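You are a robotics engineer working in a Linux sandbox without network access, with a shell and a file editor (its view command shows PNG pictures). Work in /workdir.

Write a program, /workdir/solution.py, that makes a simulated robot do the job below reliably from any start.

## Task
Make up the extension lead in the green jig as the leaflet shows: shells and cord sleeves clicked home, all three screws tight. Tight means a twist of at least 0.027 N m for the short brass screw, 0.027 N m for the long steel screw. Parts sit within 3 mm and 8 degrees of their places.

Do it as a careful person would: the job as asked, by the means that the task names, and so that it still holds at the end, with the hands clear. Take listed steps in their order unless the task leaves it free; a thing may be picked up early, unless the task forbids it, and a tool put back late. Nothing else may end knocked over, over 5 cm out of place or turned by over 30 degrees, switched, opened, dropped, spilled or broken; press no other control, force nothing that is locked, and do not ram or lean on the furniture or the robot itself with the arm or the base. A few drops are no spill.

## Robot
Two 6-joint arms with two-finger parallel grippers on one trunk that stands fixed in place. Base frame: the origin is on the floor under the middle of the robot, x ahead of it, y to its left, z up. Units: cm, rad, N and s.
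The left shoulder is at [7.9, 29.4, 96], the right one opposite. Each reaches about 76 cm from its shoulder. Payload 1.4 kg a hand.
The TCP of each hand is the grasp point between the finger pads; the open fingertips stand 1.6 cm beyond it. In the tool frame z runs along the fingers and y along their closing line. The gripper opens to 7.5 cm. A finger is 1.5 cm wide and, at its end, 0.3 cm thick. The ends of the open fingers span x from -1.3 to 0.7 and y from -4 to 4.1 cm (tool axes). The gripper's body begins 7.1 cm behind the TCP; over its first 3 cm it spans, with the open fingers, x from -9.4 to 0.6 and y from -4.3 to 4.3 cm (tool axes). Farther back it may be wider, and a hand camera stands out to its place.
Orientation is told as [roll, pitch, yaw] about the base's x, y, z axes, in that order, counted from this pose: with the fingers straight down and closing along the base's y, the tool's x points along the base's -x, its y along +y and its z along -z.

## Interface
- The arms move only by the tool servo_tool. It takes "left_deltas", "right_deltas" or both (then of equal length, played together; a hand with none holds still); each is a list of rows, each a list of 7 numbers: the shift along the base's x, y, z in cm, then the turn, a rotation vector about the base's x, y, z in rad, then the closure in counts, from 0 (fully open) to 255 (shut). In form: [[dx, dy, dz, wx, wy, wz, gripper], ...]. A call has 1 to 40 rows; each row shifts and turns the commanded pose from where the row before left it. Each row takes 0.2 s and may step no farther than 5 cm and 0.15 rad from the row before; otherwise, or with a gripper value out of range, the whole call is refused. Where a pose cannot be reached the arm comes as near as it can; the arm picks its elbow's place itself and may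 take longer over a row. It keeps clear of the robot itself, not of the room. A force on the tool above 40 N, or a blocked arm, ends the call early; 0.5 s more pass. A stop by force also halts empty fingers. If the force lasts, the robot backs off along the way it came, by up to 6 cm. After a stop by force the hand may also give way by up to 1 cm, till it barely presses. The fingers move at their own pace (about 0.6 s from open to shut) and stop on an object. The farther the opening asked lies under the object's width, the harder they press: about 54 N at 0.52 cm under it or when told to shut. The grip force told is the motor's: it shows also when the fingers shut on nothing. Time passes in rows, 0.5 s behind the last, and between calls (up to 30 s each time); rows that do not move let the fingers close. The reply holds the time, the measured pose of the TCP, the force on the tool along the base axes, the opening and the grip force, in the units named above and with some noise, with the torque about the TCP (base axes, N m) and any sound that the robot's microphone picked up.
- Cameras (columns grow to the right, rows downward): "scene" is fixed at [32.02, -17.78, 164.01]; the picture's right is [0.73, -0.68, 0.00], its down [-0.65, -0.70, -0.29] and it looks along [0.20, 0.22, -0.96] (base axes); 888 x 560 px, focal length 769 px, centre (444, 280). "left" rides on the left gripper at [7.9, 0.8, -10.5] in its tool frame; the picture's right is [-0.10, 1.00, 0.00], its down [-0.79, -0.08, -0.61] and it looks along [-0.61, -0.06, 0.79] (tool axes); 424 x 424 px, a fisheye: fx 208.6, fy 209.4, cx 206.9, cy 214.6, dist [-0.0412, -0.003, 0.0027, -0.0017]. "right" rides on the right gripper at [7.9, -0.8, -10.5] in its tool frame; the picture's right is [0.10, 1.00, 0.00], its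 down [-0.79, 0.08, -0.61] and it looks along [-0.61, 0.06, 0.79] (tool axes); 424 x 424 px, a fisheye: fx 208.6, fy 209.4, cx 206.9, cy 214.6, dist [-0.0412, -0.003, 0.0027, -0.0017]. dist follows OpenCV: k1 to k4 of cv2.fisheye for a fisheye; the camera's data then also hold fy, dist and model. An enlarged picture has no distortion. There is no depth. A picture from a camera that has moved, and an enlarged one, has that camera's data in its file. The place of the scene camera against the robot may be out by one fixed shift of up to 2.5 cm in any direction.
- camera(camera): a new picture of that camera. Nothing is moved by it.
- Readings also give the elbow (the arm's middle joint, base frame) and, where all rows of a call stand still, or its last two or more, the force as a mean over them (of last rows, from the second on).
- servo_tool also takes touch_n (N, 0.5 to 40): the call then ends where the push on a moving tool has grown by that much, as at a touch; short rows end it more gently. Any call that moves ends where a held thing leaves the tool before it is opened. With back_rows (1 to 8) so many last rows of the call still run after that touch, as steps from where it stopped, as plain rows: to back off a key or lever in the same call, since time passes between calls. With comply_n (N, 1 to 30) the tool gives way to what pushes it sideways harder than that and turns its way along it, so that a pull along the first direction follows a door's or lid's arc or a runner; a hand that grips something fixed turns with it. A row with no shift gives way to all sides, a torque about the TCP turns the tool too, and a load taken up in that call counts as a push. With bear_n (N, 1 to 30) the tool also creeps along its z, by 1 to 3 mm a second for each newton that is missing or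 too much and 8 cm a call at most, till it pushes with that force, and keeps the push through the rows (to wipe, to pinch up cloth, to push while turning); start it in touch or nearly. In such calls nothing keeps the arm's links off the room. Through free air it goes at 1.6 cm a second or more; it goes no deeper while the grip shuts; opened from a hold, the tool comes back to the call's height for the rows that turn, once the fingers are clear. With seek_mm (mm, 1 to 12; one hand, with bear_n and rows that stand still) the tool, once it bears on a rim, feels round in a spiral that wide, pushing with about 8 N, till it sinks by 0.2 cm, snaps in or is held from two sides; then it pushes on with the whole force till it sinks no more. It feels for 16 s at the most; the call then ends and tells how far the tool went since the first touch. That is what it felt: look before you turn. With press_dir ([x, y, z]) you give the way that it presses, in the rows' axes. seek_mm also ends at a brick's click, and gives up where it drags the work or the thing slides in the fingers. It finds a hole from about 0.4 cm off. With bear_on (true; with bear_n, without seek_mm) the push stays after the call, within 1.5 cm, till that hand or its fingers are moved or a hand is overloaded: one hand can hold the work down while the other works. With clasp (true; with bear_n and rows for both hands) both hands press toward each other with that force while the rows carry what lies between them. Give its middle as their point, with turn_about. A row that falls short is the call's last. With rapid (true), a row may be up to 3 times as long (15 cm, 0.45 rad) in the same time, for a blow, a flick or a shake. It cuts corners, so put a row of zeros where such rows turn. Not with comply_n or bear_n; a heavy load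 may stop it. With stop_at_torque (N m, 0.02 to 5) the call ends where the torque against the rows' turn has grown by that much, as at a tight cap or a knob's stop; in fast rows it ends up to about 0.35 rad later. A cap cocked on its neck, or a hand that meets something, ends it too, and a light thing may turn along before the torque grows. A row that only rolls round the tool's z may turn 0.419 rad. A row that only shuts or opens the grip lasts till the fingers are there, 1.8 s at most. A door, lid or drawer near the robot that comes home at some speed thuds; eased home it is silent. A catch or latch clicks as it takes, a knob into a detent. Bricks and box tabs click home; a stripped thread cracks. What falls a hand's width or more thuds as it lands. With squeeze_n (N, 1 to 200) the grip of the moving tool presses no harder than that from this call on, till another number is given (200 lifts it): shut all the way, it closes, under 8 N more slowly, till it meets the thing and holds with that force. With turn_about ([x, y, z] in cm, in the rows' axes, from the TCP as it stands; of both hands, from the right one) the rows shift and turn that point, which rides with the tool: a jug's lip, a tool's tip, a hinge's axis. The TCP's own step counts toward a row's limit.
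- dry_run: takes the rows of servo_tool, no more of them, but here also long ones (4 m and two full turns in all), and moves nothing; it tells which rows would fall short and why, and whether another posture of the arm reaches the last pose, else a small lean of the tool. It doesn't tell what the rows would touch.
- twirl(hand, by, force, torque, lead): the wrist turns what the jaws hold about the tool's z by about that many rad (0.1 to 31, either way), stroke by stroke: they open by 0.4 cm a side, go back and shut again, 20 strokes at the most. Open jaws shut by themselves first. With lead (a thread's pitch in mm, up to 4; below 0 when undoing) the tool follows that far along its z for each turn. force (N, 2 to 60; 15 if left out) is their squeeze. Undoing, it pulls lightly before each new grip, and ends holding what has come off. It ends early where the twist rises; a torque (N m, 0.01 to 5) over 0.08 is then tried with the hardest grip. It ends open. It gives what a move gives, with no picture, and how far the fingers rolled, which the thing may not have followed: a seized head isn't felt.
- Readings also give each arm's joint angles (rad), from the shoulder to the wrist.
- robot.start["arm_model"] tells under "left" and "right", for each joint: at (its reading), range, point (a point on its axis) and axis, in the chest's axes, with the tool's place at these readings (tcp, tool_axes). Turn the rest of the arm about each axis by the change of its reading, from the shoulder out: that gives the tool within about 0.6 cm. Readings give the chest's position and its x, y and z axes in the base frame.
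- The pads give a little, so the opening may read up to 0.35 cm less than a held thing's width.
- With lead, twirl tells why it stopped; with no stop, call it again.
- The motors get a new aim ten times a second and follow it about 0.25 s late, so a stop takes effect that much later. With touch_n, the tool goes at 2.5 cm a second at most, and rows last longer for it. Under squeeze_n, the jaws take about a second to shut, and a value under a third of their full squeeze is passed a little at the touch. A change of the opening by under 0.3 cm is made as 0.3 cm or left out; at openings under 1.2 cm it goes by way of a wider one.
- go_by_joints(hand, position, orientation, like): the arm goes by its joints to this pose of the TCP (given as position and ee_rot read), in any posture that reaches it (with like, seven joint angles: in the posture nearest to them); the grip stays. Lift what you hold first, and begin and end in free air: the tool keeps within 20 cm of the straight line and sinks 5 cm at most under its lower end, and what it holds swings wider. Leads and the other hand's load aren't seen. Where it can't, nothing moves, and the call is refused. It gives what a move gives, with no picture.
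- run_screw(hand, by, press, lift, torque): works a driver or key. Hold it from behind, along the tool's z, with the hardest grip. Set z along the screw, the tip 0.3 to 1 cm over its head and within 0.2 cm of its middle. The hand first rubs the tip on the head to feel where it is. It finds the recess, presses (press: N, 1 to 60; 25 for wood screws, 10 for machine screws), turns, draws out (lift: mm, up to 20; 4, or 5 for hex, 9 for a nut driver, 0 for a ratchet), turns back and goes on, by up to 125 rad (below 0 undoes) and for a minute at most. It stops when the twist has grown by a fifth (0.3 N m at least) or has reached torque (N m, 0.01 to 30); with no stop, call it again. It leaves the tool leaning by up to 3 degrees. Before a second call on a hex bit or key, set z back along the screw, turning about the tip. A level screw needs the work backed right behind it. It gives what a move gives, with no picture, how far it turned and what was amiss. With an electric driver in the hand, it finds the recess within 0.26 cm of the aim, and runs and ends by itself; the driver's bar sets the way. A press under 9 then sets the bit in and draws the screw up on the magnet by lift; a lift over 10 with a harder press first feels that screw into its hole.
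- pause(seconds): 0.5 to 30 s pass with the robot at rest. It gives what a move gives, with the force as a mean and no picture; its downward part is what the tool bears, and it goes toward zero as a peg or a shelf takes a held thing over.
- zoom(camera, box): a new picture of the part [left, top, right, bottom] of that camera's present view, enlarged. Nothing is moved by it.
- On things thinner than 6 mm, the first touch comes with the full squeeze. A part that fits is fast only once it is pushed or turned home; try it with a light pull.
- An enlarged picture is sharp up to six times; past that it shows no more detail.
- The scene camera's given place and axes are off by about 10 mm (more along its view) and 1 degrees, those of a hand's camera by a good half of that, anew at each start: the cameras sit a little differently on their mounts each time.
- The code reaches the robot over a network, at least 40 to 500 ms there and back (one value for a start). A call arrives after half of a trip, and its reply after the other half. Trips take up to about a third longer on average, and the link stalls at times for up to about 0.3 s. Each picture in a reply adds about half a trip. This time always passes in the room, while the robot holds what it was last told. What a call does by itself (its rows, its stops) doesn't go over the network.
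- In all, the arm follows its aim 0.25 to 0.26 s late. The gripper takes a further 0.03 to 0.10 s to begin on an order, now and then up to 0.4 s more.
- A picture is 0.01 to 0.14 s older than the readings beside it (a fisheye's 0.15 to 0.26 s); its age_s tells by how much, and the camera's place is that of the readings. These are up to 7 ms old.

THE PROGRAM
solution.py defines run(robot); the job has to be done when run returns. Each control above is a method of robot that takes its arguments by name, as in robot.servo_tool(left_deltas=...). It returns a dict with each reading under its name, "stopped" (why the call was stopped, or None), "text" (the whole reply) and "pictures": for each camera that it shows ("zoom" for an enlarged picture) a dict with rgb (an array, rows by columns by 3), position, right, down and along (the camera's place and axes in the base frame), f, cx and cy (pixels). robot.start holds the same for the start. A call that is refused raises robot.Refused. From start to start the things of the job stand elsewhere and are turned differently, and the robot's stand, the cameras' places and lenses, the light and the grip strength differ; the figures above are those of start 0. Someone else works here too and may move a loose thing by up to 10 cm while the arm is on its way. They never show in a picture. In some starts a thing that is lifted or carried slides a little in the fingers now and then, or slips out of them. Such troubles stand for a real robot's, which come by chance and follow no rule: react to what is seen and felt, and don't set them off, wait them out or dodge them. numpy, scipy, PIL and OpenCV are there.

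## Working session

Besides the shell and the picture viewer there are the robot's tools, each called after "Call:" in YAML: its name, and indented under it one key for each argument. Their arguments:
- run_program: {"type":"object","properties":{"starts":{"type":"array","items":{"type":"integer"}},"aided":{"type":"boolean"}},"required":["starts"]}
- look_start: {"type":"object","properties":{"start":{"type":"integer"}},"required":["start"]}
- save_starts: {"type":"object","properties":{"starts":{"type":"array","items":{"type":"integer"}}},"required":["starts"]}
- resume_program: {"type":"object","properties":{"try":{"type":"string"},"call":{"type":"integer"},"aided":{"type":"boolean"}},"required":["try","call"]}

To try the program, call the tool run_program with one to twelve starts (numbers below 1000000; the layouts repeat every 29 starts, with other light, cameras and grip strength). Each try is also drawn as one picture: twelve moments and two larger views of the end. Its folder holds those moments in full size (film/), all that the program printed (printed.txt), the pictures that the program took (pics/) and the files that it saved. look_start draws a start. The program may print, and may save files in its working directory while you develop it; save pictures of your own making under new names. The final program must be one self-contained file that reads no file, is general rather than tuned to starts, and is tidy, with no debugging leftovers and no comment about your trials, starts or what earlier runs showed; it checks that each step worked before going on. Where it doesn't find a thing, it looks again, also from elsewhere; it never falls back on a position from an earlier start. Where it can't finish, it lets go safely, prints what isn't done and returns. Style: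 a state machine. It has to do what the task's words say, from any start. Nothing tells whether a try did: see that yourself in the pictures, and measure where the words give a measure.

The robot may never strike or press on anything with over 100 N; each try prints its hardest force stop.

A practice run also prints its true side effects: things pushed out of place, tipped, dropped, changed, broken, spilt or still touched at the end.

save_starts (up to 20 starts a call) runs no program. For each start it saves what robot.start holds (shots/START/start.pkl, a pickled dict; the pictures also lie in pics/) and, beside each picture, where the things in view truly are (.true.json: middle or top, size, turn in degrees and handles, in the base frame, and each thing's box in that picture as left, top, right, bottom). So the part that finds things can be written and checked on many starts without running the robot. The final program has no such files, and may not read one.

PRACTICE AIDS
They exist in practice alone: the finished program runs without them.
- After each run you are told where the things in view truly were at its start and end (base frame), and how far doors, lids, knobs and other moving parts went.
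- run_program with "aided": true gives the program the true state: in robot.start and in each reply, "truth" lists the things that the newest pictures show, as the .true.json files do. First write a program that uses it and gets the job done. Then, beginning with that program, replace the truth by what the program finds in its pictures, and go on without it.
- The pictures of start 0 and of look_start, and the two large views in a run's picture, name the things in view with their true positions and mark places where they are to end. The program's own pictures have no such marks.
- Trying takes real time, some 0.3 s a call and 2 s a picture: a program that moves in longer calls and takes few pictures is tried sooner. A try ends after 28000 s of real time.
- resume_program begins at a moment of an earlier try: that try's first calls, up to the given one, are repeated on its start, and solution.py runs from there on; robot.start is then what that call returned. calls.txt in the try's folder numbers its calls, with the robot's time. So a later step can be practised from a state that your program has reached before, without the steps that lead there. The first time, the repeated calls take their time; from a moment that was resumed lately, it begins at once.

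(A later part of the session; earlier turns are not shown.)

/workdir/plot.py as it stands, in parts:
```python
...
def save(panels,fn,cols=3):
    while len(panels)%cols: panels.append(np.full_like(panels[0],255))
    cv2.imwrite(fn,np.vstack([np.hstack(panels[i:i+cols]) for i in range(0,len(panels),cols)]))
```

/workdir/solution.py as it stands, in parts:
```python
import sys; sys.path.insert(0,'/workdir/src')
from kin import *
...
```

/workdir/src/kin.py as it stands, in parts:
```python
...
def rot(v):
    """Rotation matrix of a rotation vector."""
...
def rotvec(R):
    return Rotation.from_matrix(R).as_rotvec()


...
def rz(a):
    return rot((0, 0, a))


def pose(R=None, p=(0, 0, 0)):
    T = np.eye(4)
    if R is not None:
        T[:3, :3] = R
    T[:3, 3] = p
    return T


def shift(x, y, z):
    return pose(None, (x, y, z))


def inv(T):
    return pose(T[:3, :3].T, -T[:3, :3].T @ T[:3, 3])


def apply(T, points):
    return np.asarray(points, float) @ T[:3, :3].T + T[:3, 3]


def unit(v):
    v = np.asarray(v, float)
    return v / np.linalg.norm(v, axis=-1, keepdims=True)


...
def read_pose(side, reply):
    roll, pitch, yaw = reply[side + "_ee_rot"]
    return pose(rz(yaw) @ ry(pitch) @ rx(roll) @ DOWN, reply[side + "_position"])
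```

View /workdir/pics/b.png

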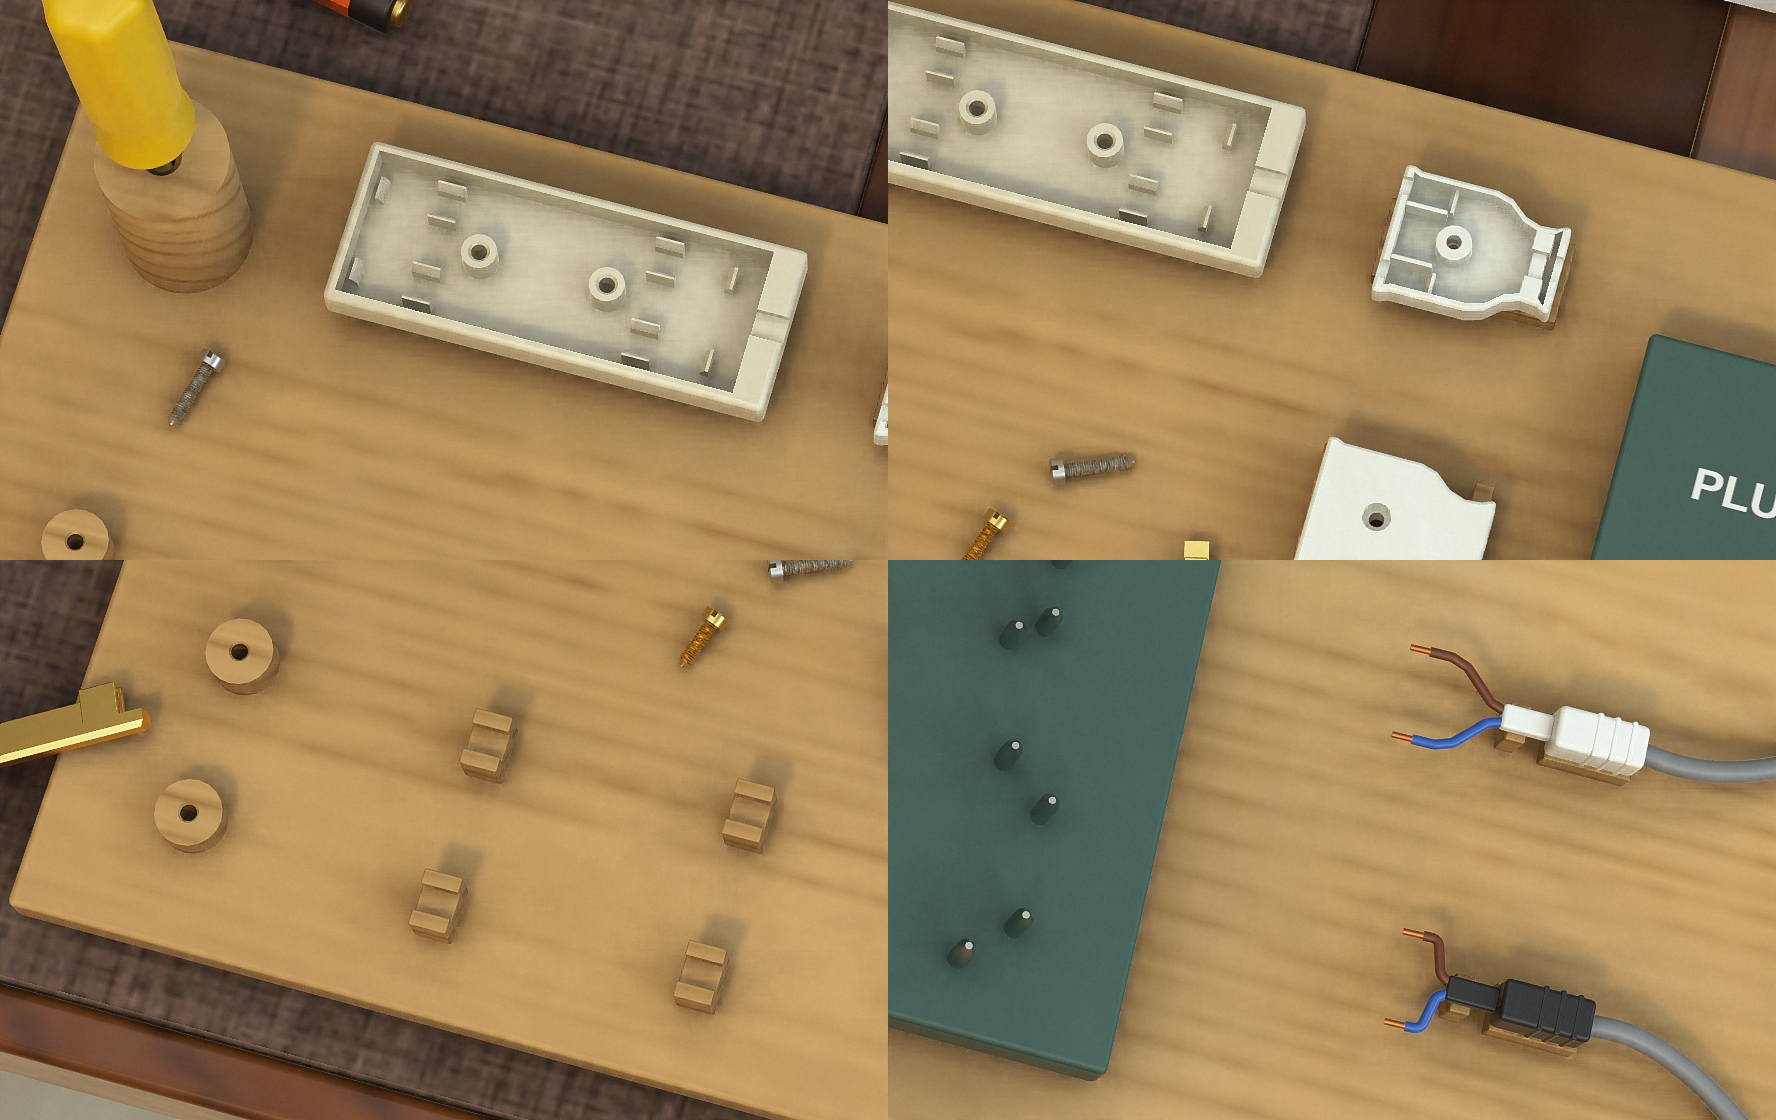

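```bash
cd /workdir; cat > src/fit.py <<'EOF'
import cv2
import numpy as np
from scipy.spatial import ConvexHull
from kin import *

# ---------------------------------------------------------------- solids


def box(x0, x1, y0, y1, z0, z1):
    return np.array([(x, y, z) for x in (x0, x1) for y in (y0, y1) for z in (z0, z1)], float)


def prism(outline, z0, z1):
    return np.array([(x, y, z) for x, y in outline for z in (z0, z1)], float)


def lathe(profile, x=0.0, y=0.0, sides=20):
    """Corners of a convex body turned about z; the profile lists (z, radius)."""
    a = (np.arange(sides) + 0.5) * 2 * np.pi / sides
    return np.vstack([np.c_[x + r * np.cos(a), y + r * np.sin(a), np.full(sides, z)] for z, r in profile])


def ring(x, y, z, r, sides=20):
    """A closed line on an upward face: the rim of a hole."""
    points = lathe([(z, r)], x, y, sides)
    return np.vstack([points, points[:1]])


def along_line(a, b, step):
    n = max(1, int(round(np.linalg.norm(b - a) / step)))
    return a + ((np.arange(n) + 0.5) / n)[:, None] * (b - a)


class Solid:
    """A union of convex pieces, with points along the edges that a camera can see."""

    def __init__(self, pieces, step=0.1, lines=(), plain=()):
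        planes, self.first, samples = [], [], []
        for index, corners in enumerate(list(pieces) + list(plain)):
            hull = ConvexHull(corners)
            faces = np.unique(np.round(hull.equations, 5) + 0.0, axis=0)
            self.first.append(sum(map(len, planes)))
            planes.append(faces)
            if index < len(pieces):
                samples += self._edges(hull, step)
        self.planes = np.vstack(planes)
        self.corners = np.vstack(list(pieces) + list(plain))
        rows = np.vstack(samples) if samples else np.zeros((0, 13))
        p, n1, n2 = rows[:, :3], rows[:, 6:9], rows[:, 9:12]
        if len(rows):
            across = unit(n1 - n2) * 0.012
            inward = unit(n1 + n2) * 0.003
            joined = (self.distance(p + across - inward) < 0) | (self.distance(p - across - inward) < 0)
            rows = rows[~joined]
        up = np.array([0, 0, 1.0])
        for line in lines:
            for a, b in zip(line[:-1], line[1:]):
                points = along_line(a, b, step)
                rest = np.r_[unit(b - a), up, up, np.linalg.norm(b - a) / len(points) / step]
                rows = np.vstack([rows, np.c_[points, np.tile(rest, (len(points), 1))]])
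        self.points, self.tangents, self.n1, self.n2 = (rows[:, k:k + 3] for k in (0, 3, 6, 9))
        self.weights = np.minimum(rows[:, 12], 1.0)
        cosine = (self.n1 * self.n2).sum(1)
        self.sharp = (cosine < 0.7) | (cosine > 0.99999)

    @staticmethod
    def _edges(hull, step):
        rows, normals = [], hull.equations[:, :3]
        for i, (face, near) in enumerate(zip(hull.simplices, hull.neighbors)):
            for k, j in enumerate(near):
                if j > i and normals[i] @ normals[j] < 0.9995:
                    a, b = hull.points[np.delete(face, k)]
                    points = along_line(a, b, step)
                    rest = np.r_[unit(b - a), normals[i], normals[j], np.linalg.norm(b - a) / len(points) / step]
                    rows.append(np.c_[points, np.tile(rest, (len(points), 1))])
        return rows

    def distance(self, points):
        """A lower bound of each point's distance from the solid; below 0 inside it."""
        d = points @ self.planes[:, :3].T + self.planes[:, 3]
        return np.maximum.reduceat(d, self.first, axis=1).min(1)

    def hides(self, eye, points, grow=-0.012):
        """Which of the points lie behind the solid, seen from the eye."""
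        start = self.planes[:, :3] @ eye + self.planes[:, 3] - grow
        rate = ((points - eye) @ self.planes[:, :3].T).astype(np.float32)
        rate[rate == 0] = 1e-9
        t = -start.astype(np.float32) / rate
        enter = np.maximum.reduceat(np.where(rate < 0, t, 0), self.first, axis=1)
        leave = np.minimum.reduceat(np.where(rate > 0, t, 1), self.first, axis=1)
        return (enter < leave).any(1)

    def visible(self, eye):
        """Indices of the edge points that show from the eye, and which of them are outline."""
        ray = eye - self.points
        f1, f2 = (ray * self.n1).sum(1) > 0, (ray * self.n2).sum(1) > 0
        index = np.flatnonzero((f1 != f2) | (self.sharp & f1 & f2))
        return index[~self.hides(eye, self.points[index])]


# ---------------------------------------------------------------- pictures


class Shot:
    """An undistorted picture with its camera's pose (x right, y down, z ahead)."""

    def __init__(self, picture, T=None):
        self.rgb = picture["rgb"]
        self.f, self.c = picture["f"], np.array([picture["cx"], picture["cy"]]) - 0.5
        self.T = camera_pose(picture) if T is None else T
        self.size = np.array(self.rgb.shape[1::-1])
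        self.image = cv2.GaussianBlur(self.rgb.astype(np.float32), (0, 0), 0.7)

    def project(self, points):
        p = apply(inv(self.T), points)
        return self.f * p[..., :2] / np.maximum(p[..., 2:], 1e-3) + self.c

    def rays(self, pixels):
        d = (np.asarray(pixels, float) - self.c) / self.f
        return np.concatenate([d, np.ones(d.shape[:-1] + (1,))], -1) @ self.T[:3, :3].T

    def on_level(self, pixels, z):
        d = self.rays(pixels)
        return self.T[:3, 3] + d * (z - self.T[2, 3]) / d[..., 2:]

    def inside(self, pixels, margin=0):
        return ((pixels >= margin) & (pixels <= self.size - 1 - margin)).all(-1)

    def sample(self, pixels, image=None):
        m = np.asarray(pixels, np.float32)
        image = self.image if image is None else image
        return cv2.remap(image, m[..., 0], m[..., 1], cv2.INTER_LINEAR, borderMode=cv2.BORDER_REPLICATE)


def camera_pose(picture):
    u, _, v = np.linalg.svd(np.array([picture[k] for k in ("right", "down", "along")], float).T)
    return pose(u @ v, picture["position"])


# ---------------------------------------------------------------- fitting a solid to pictures

EDGE_CONTRAST = 5.0


def seen_edges(solid, T, shot, screens=(), limit=900):
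    """The solid's visible edge points: indices, pixels and unit normals in the picture."""
    eye = shot.T[:3, 3]
    index = solid.visible(apply(inv(T), eye))
    world = apply(T, solid.points[index])
    keep = shot.inside(shot.project(world), 3)
    index, world = index[keep], world[keep]
    if len(index) > limit:
        keep = np.linspace(0, len(index) - 1, limit).astype(int)
        index, world = index[keep], world[keep]
    for other, place, grow in screens:
        if len(index):
            back = inv(place)
            keep = ~other.hides(apply(back, eye), apply(back, world), grow)
            index, world = index[keep], world[keep]
    pixels = shot.project(world)
    t = shot.project(world + 0.01 * solid.tangents[index] @ T[:3, :3].T) - pixels
    t /= np.linalg.norm(t, axis=1, keepdims=True) + 1e-12
    return index, pixels, np.c_[-t[:, 1], t[:, 0]]


def edge_peaks(shot, pixels, normals, reach):
    """Along each normal: the offsets of the edges that cross it, and their strength (0 to 1)."""
    s = np.arange(-reach - 2, reach + 3, dtype=float)
    line = pixels[:, None] + s[None, :, None] * normals[:, None]
    side = np.c_[normals[:, 1], -normals[:, 0]][:, None]
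    a, b, c = (shot.sample(line + k * side) for k in (-1.5, 0, 1.5))
    mean = (a + b + c) / 3
    g = np.linalg.norm(mean[:, 2:] - mean[:, :-2], axis=2) / 2
    along = np.linalg.norm(c - a, axis=2)[:, 2:-2] / 3
    left, mid, right = g[:, :-2], g[:, 1:-1], g[:, 2:]
    peak = (mid > left) & (mid >= right) & shot.inside(line[:, 2:-2], 1)
    offsets = s[2:-2] + np.where(peak, 0.5 * (left - right) / np.minimum(left - 2 * mid + right, -1e-6), 0)
    return offsets, peak * mid ** 2 / (mid ** 2 + EDGE_CONTRAST ** 2 + 4 * along ** 2)


def displaced(T, freedom, u):
    """T moved by u, in units of the spreads, along the axes of each frame of the freedom."""
    for k, (frame, spread) in enumerate(freedom):
        d = u[6 * k:6 * k + 6] * spread
        T = frame @ pose(rot(d[3:]), d[:3]) @ inv(frame) @ T
    return T


def normal_motion(shot, world, normals, freedom):
    """How far (pixels) each point moves along its normal for each unit of the freedom."""
    p = apply(inv(shot.T), world)
    g = np.c_[normals, -(normals * p[:, :2]).sum(1) / p[:, 2]] * (shot.f / p[:, 2:]) @ shot.T[:3, :3].T
    return np.hstack([np.c_[g @ F[:3, :3], np.cross(world - F[:3, 3], g) @ F[:3, :3]] * spread
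                      for F, spread in freedom])


def fit_edges(solid, T0, shots, freedom, screens=(), widths=(5, 3, 1.8, 1.0), trust=60.0, u=None):
    """Move the solid from T0 till its edges lie on those of the pictures.

    Returns its pose and the share of its visible edges that were found.
    """
    freedom = [(F, np.asarray(spread, float)) for F, spread in freedom]
    u = np.zeros(6 * len(freedom)) if u is None else u.copy()
    found = 0.0
    for width in widths:
        T = displaced(T0, freedom, u)
        data = []
        for shot in shots:
            index, pixels, normals = seen_edges(solid, T, shot, screens)
            if len(index):
                data.append((shot, index, pixels, normals) + edge_peaks(shot, pixels, normals, int(2.5 * width + 2)))
        total = sum(solid.weights[d[1]].sum() for d in data)
        if total < 4:
            return T, 0.0
        for _ in range(6):
            T = displaced(T0, freedom, u)
            H, b, found = np.eye(len(u)), -u, 0.0
            for shot, index, pixels, normals, offsets, strength in data:
                world = apply(T, solid.points[index])
                miss = offsets - ((shot.project(world) - pixels) * normals).sum(1)[:, None]
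                pull = strength * np.exp(-0.5 * (miss / width) ** 2)
                w = solid.weights[index] / (pull.sum(1) + 0.25)
                scale = trust / total / max(0.5 * width, 0.5) ** 2
                J = normal_motion(shot, world, normals, freedom)
                H += scale * J.T @ (J * (w * pull.sum(1))[:, None])
                b = b + scale * J.T @ (w * (pull * miss).sum(1))
                found += (solid.weights[index] * pull.max(1)).sum() / total
            u = u + 1.3 * np.linalg.solve(H, b)
    return displaced(T0, freedom, u), found
EOF
cat > dbg.py <<'EOF'
import sys; sys.path.insert(0,'/workdir/src')
from fit import *
import pickle
from PIL import Image
np.set_printoptions(precision=3,suppress=True,linewidth=170)
def overlay(shot,items,scale=1,crop=None,screens=(),limit=4000):
    im=np.ascontiguousarray(shot.rgb); o=np.zeros(2)
    if crop is not None:
        x0,y0,x1,y1=[int(v) for v in crop]; o=np.array([x0,y0.__index__()],float)
        im=cv2.warpAffine(im,np.array([[1,0,-x0],[0,1,-y0]],float),(x1-x0,y1-y0))
    im=cv2.resize(im,None,fx=scale,fy=scale,interpolation=cv2.INTER_CUBIC)
    for k,(s,T) in enumerate(items):
        _,px,_=seen_edges(s,T,shot,screens,limit)
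        for p in (px-o+.5)*scale-.5:
            x,y=int(round(p[0])),int(round(p[1]))
            if 0<=x<im.shape[1] and 0<=y<im.shape[0]: im[y,x]=[(255,0,0),(0,60,255),(0,255,0),(255,0,255),(0,255,255)][k%5]
    return im
def grid(ims,cols,fn):
    h=max(i.shape[0] for i in ims); w=max(i.shape[1] for i in ims)
    W=np.zeros((h*((len(ims)+cols-1)//cols),w*cols,3),np.uint8)
    for k,i in enumerate(ims): W[k//cols*h:k//cols*h+i.shape[0],k%cols*w:k%cols*w+i.shape[1]]=i
    Image.fromarray(W).save(fn)
def ortho(shots,T,x0,x1,y0,y1,ppc,ticks=1.0,gain=1.0):
    """plane z=0 of frame T; x right, y up"""
    xs=x0+(np.arange(int((x1-x0)*ppc))+.5)/ppc; ys=y1-(np.arange(int((y1-y0)*ppc))+.5)/ppc
    P=np.stack(np.broadcast_arrays(xs[None],ys[:,None],0.),-1)
    out=np.zeros(P.shape,np.float32); best=np.full(P.shape[:2],-1e9)
    for s in shots:
        px=s.project(apply(T,P)); m=np.minimum(px,s.size-1-px).min(-1)
        if m.max()<0: continue
        v=cv2.remap(s.rgb,px[...,0].astype(np.float32),px[...,1].astype(np.float32),cv2.INTER_CUBIC)
        k=(m>best)&(m>=0); out[k]=v[k]; best[k]=m[k]
    im=np.clip(out*gain,0,255).astype(np.uint8)
    if ticks:
        for x in np.arange(np.ceil(x0/ticks)*ticks,x1,ticks):
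            u=int((x-x0)*ppc); im[::4,u]=(255,0,0); cv2.putText(im,'%g'%round(x,2),(u+2,12),0,.4,(255,0,0),1,cv2.LINE_AA)
        for y in np.arange(np.ceil(y0/ticks)*ticks,y1,ticks):
            v=min(int((y1-y)*ppc),im.shape[0]-1); im[v,::4]=(255,0,0); cv2.putText(im,'%g'%round(y,2),(2,v-2),0,.4,(255,0,0),1,cv2.LINE_AA)
    return im
EOF
cat > reg1.py <<'EOF'
from dbg import *
# frame B: jig's start centre, x along base -y, y along base +x, z=0 at board top
S=Solid([box(-7.5,7.5,-6.2,6.2,0,1.2),box(-32,38,-10.7,10.7,-1,0),box(-25.3,-15.7,5.35,9.05,.6,1.5)],0.25)
out={}
for st in (1,13,4,18,8):
    d=pickle.load(open(f'runs/009_start{st}/data.pkl','rb'))
    B=pose(rz(-np.pi/2),(d['jig'][0],d['jig'][1],73))
    full=Shot(d['full']); tiles=[Shot(t) for _,t in d['tiles']]
    fr=[(full.T,[1,1,1.5,.02,.02,.02])]
    best=None
    for du in np.arange(-2,2.1,.5):
      for dv in np.arange(-2,2.1,.5):
        T,sc=fit_edges(S,B,[full],fr,widths=(4,2,1),u=np.array([0,0,0,du,dv,0.]))
        if best is None or sc>best[1]: best=(T,sc)
    T,sc2=fit_edges(S,best[0],tiles,fr,widths=(10,6,3,2,1.5),trust=300)
    C=inv(T)@full.T
    print(st,best[1],sc2,(B@C)[:3,3]-full.T[:3,3],np.degrees(rotvec((B@C)[:3,:3]@full.T[:3,:3].T)))
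    out[st]=C
pickle.dump(out,open('cams1.pkl','wb'))
EOF
time python3 reg1.py; python3 - <<'EOF'
from dbg import *
C=pickle.load(open('cams1.pkl','rb'))
ims=[]
for st in (13,4):
    d=pickle.load(open(f'runs/009_start{st}/data.pkl','rb'))
    ims.append(ortho([Shot(t,C[st]) for _,t in d['tiles']],shift(0,0,1.2),-8,8,-6.7,6.7,55))
grid(ims,2,'pics/a.png')
EOF
```

```text
1 0.8361719200869173 0.7567112246731305 [ 0.684  0.959 -2.45 ] [-0.497 -0.671 -0.026]
13 0.807555559844972 0.7496785109937828 [ 0.182  2.583 -1.473] [0.033 0.01  0.227]
4 0.8252050829834107 0.5476403974565704 [-0.963 -3.322  0.427] [ 0.825  0.528 -0.08 ]
18 0.5378867440825057 0.4127685477840285 [-0.642 -1.061 -1.559] [ 1.298 -2.168 -0.149]
8 0.664245191143623 0.3961888076402368 [-1.507 -0.559 -0.346] [-0.235 -0.829  0.193]
real	0m26.664s
user	0m23.632s
sys	0m2.963s
```

View /workdir/pics/a.png

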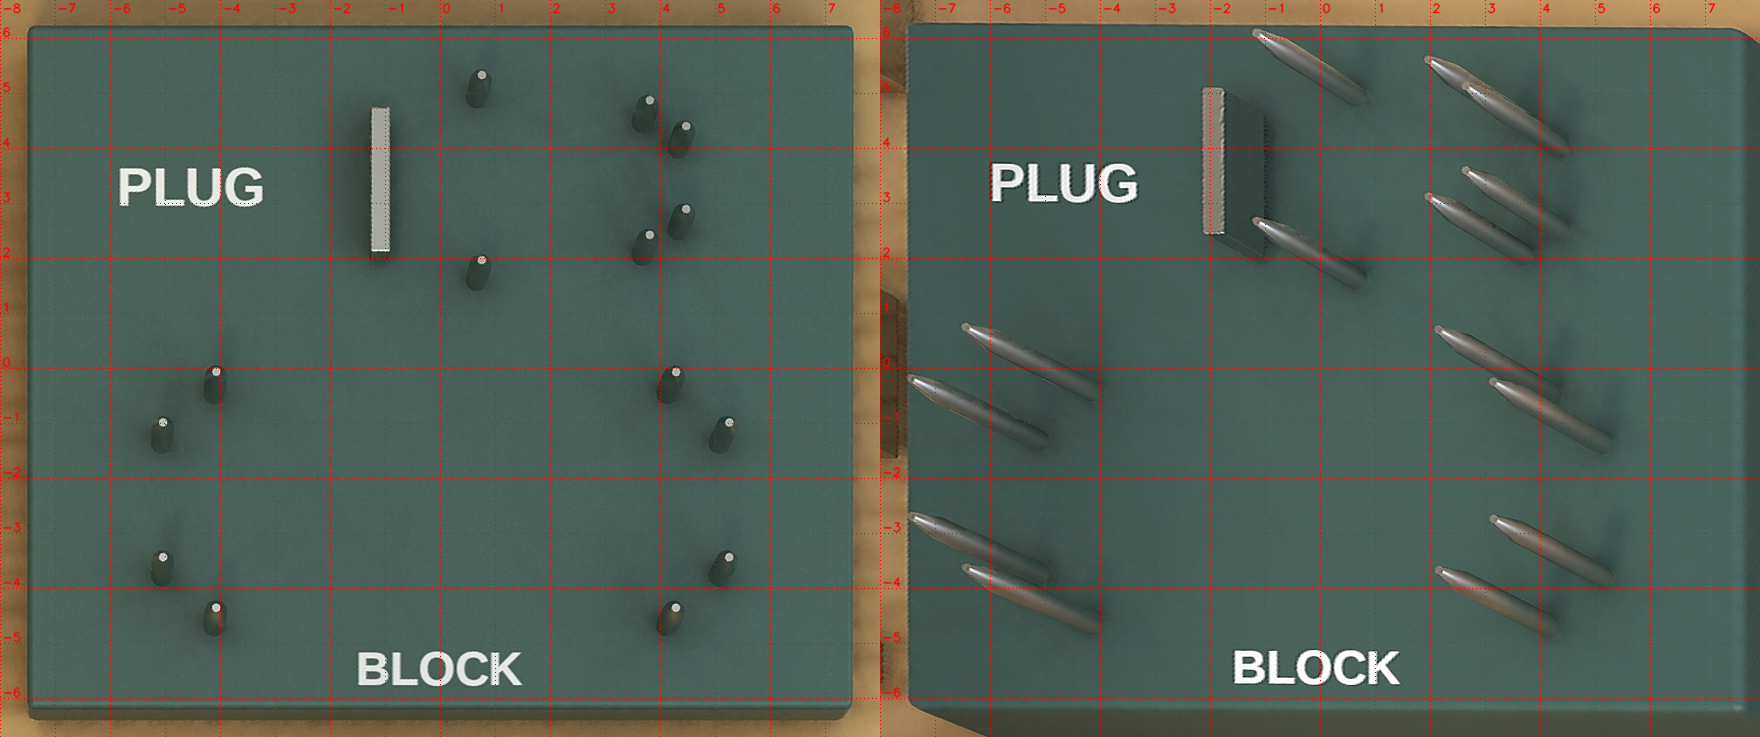

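```bash
cd /workdir; ls; ls src runs; wc -l src/*.py *.py
```

```text
an.py
cams1.pkl
dbg.py
last.sh
mont.py
pics
plot.py
reg1.py
runs
shots
solution.py
src
start0
runs:
002_start0
003_start3
004_start0
006_start3
007_start1
008_start1
009_start1
009_start13
009_start18
009_start4
009_start8

src:
__pycache__
fit.py
kin.py
  229 src/fit.py
  132 src/kin.py
   12 an.py
   39 dbg.py
   13 mont.py
   20 plot.py
   19 reg1.py
   28 solution.py
  492 total
```

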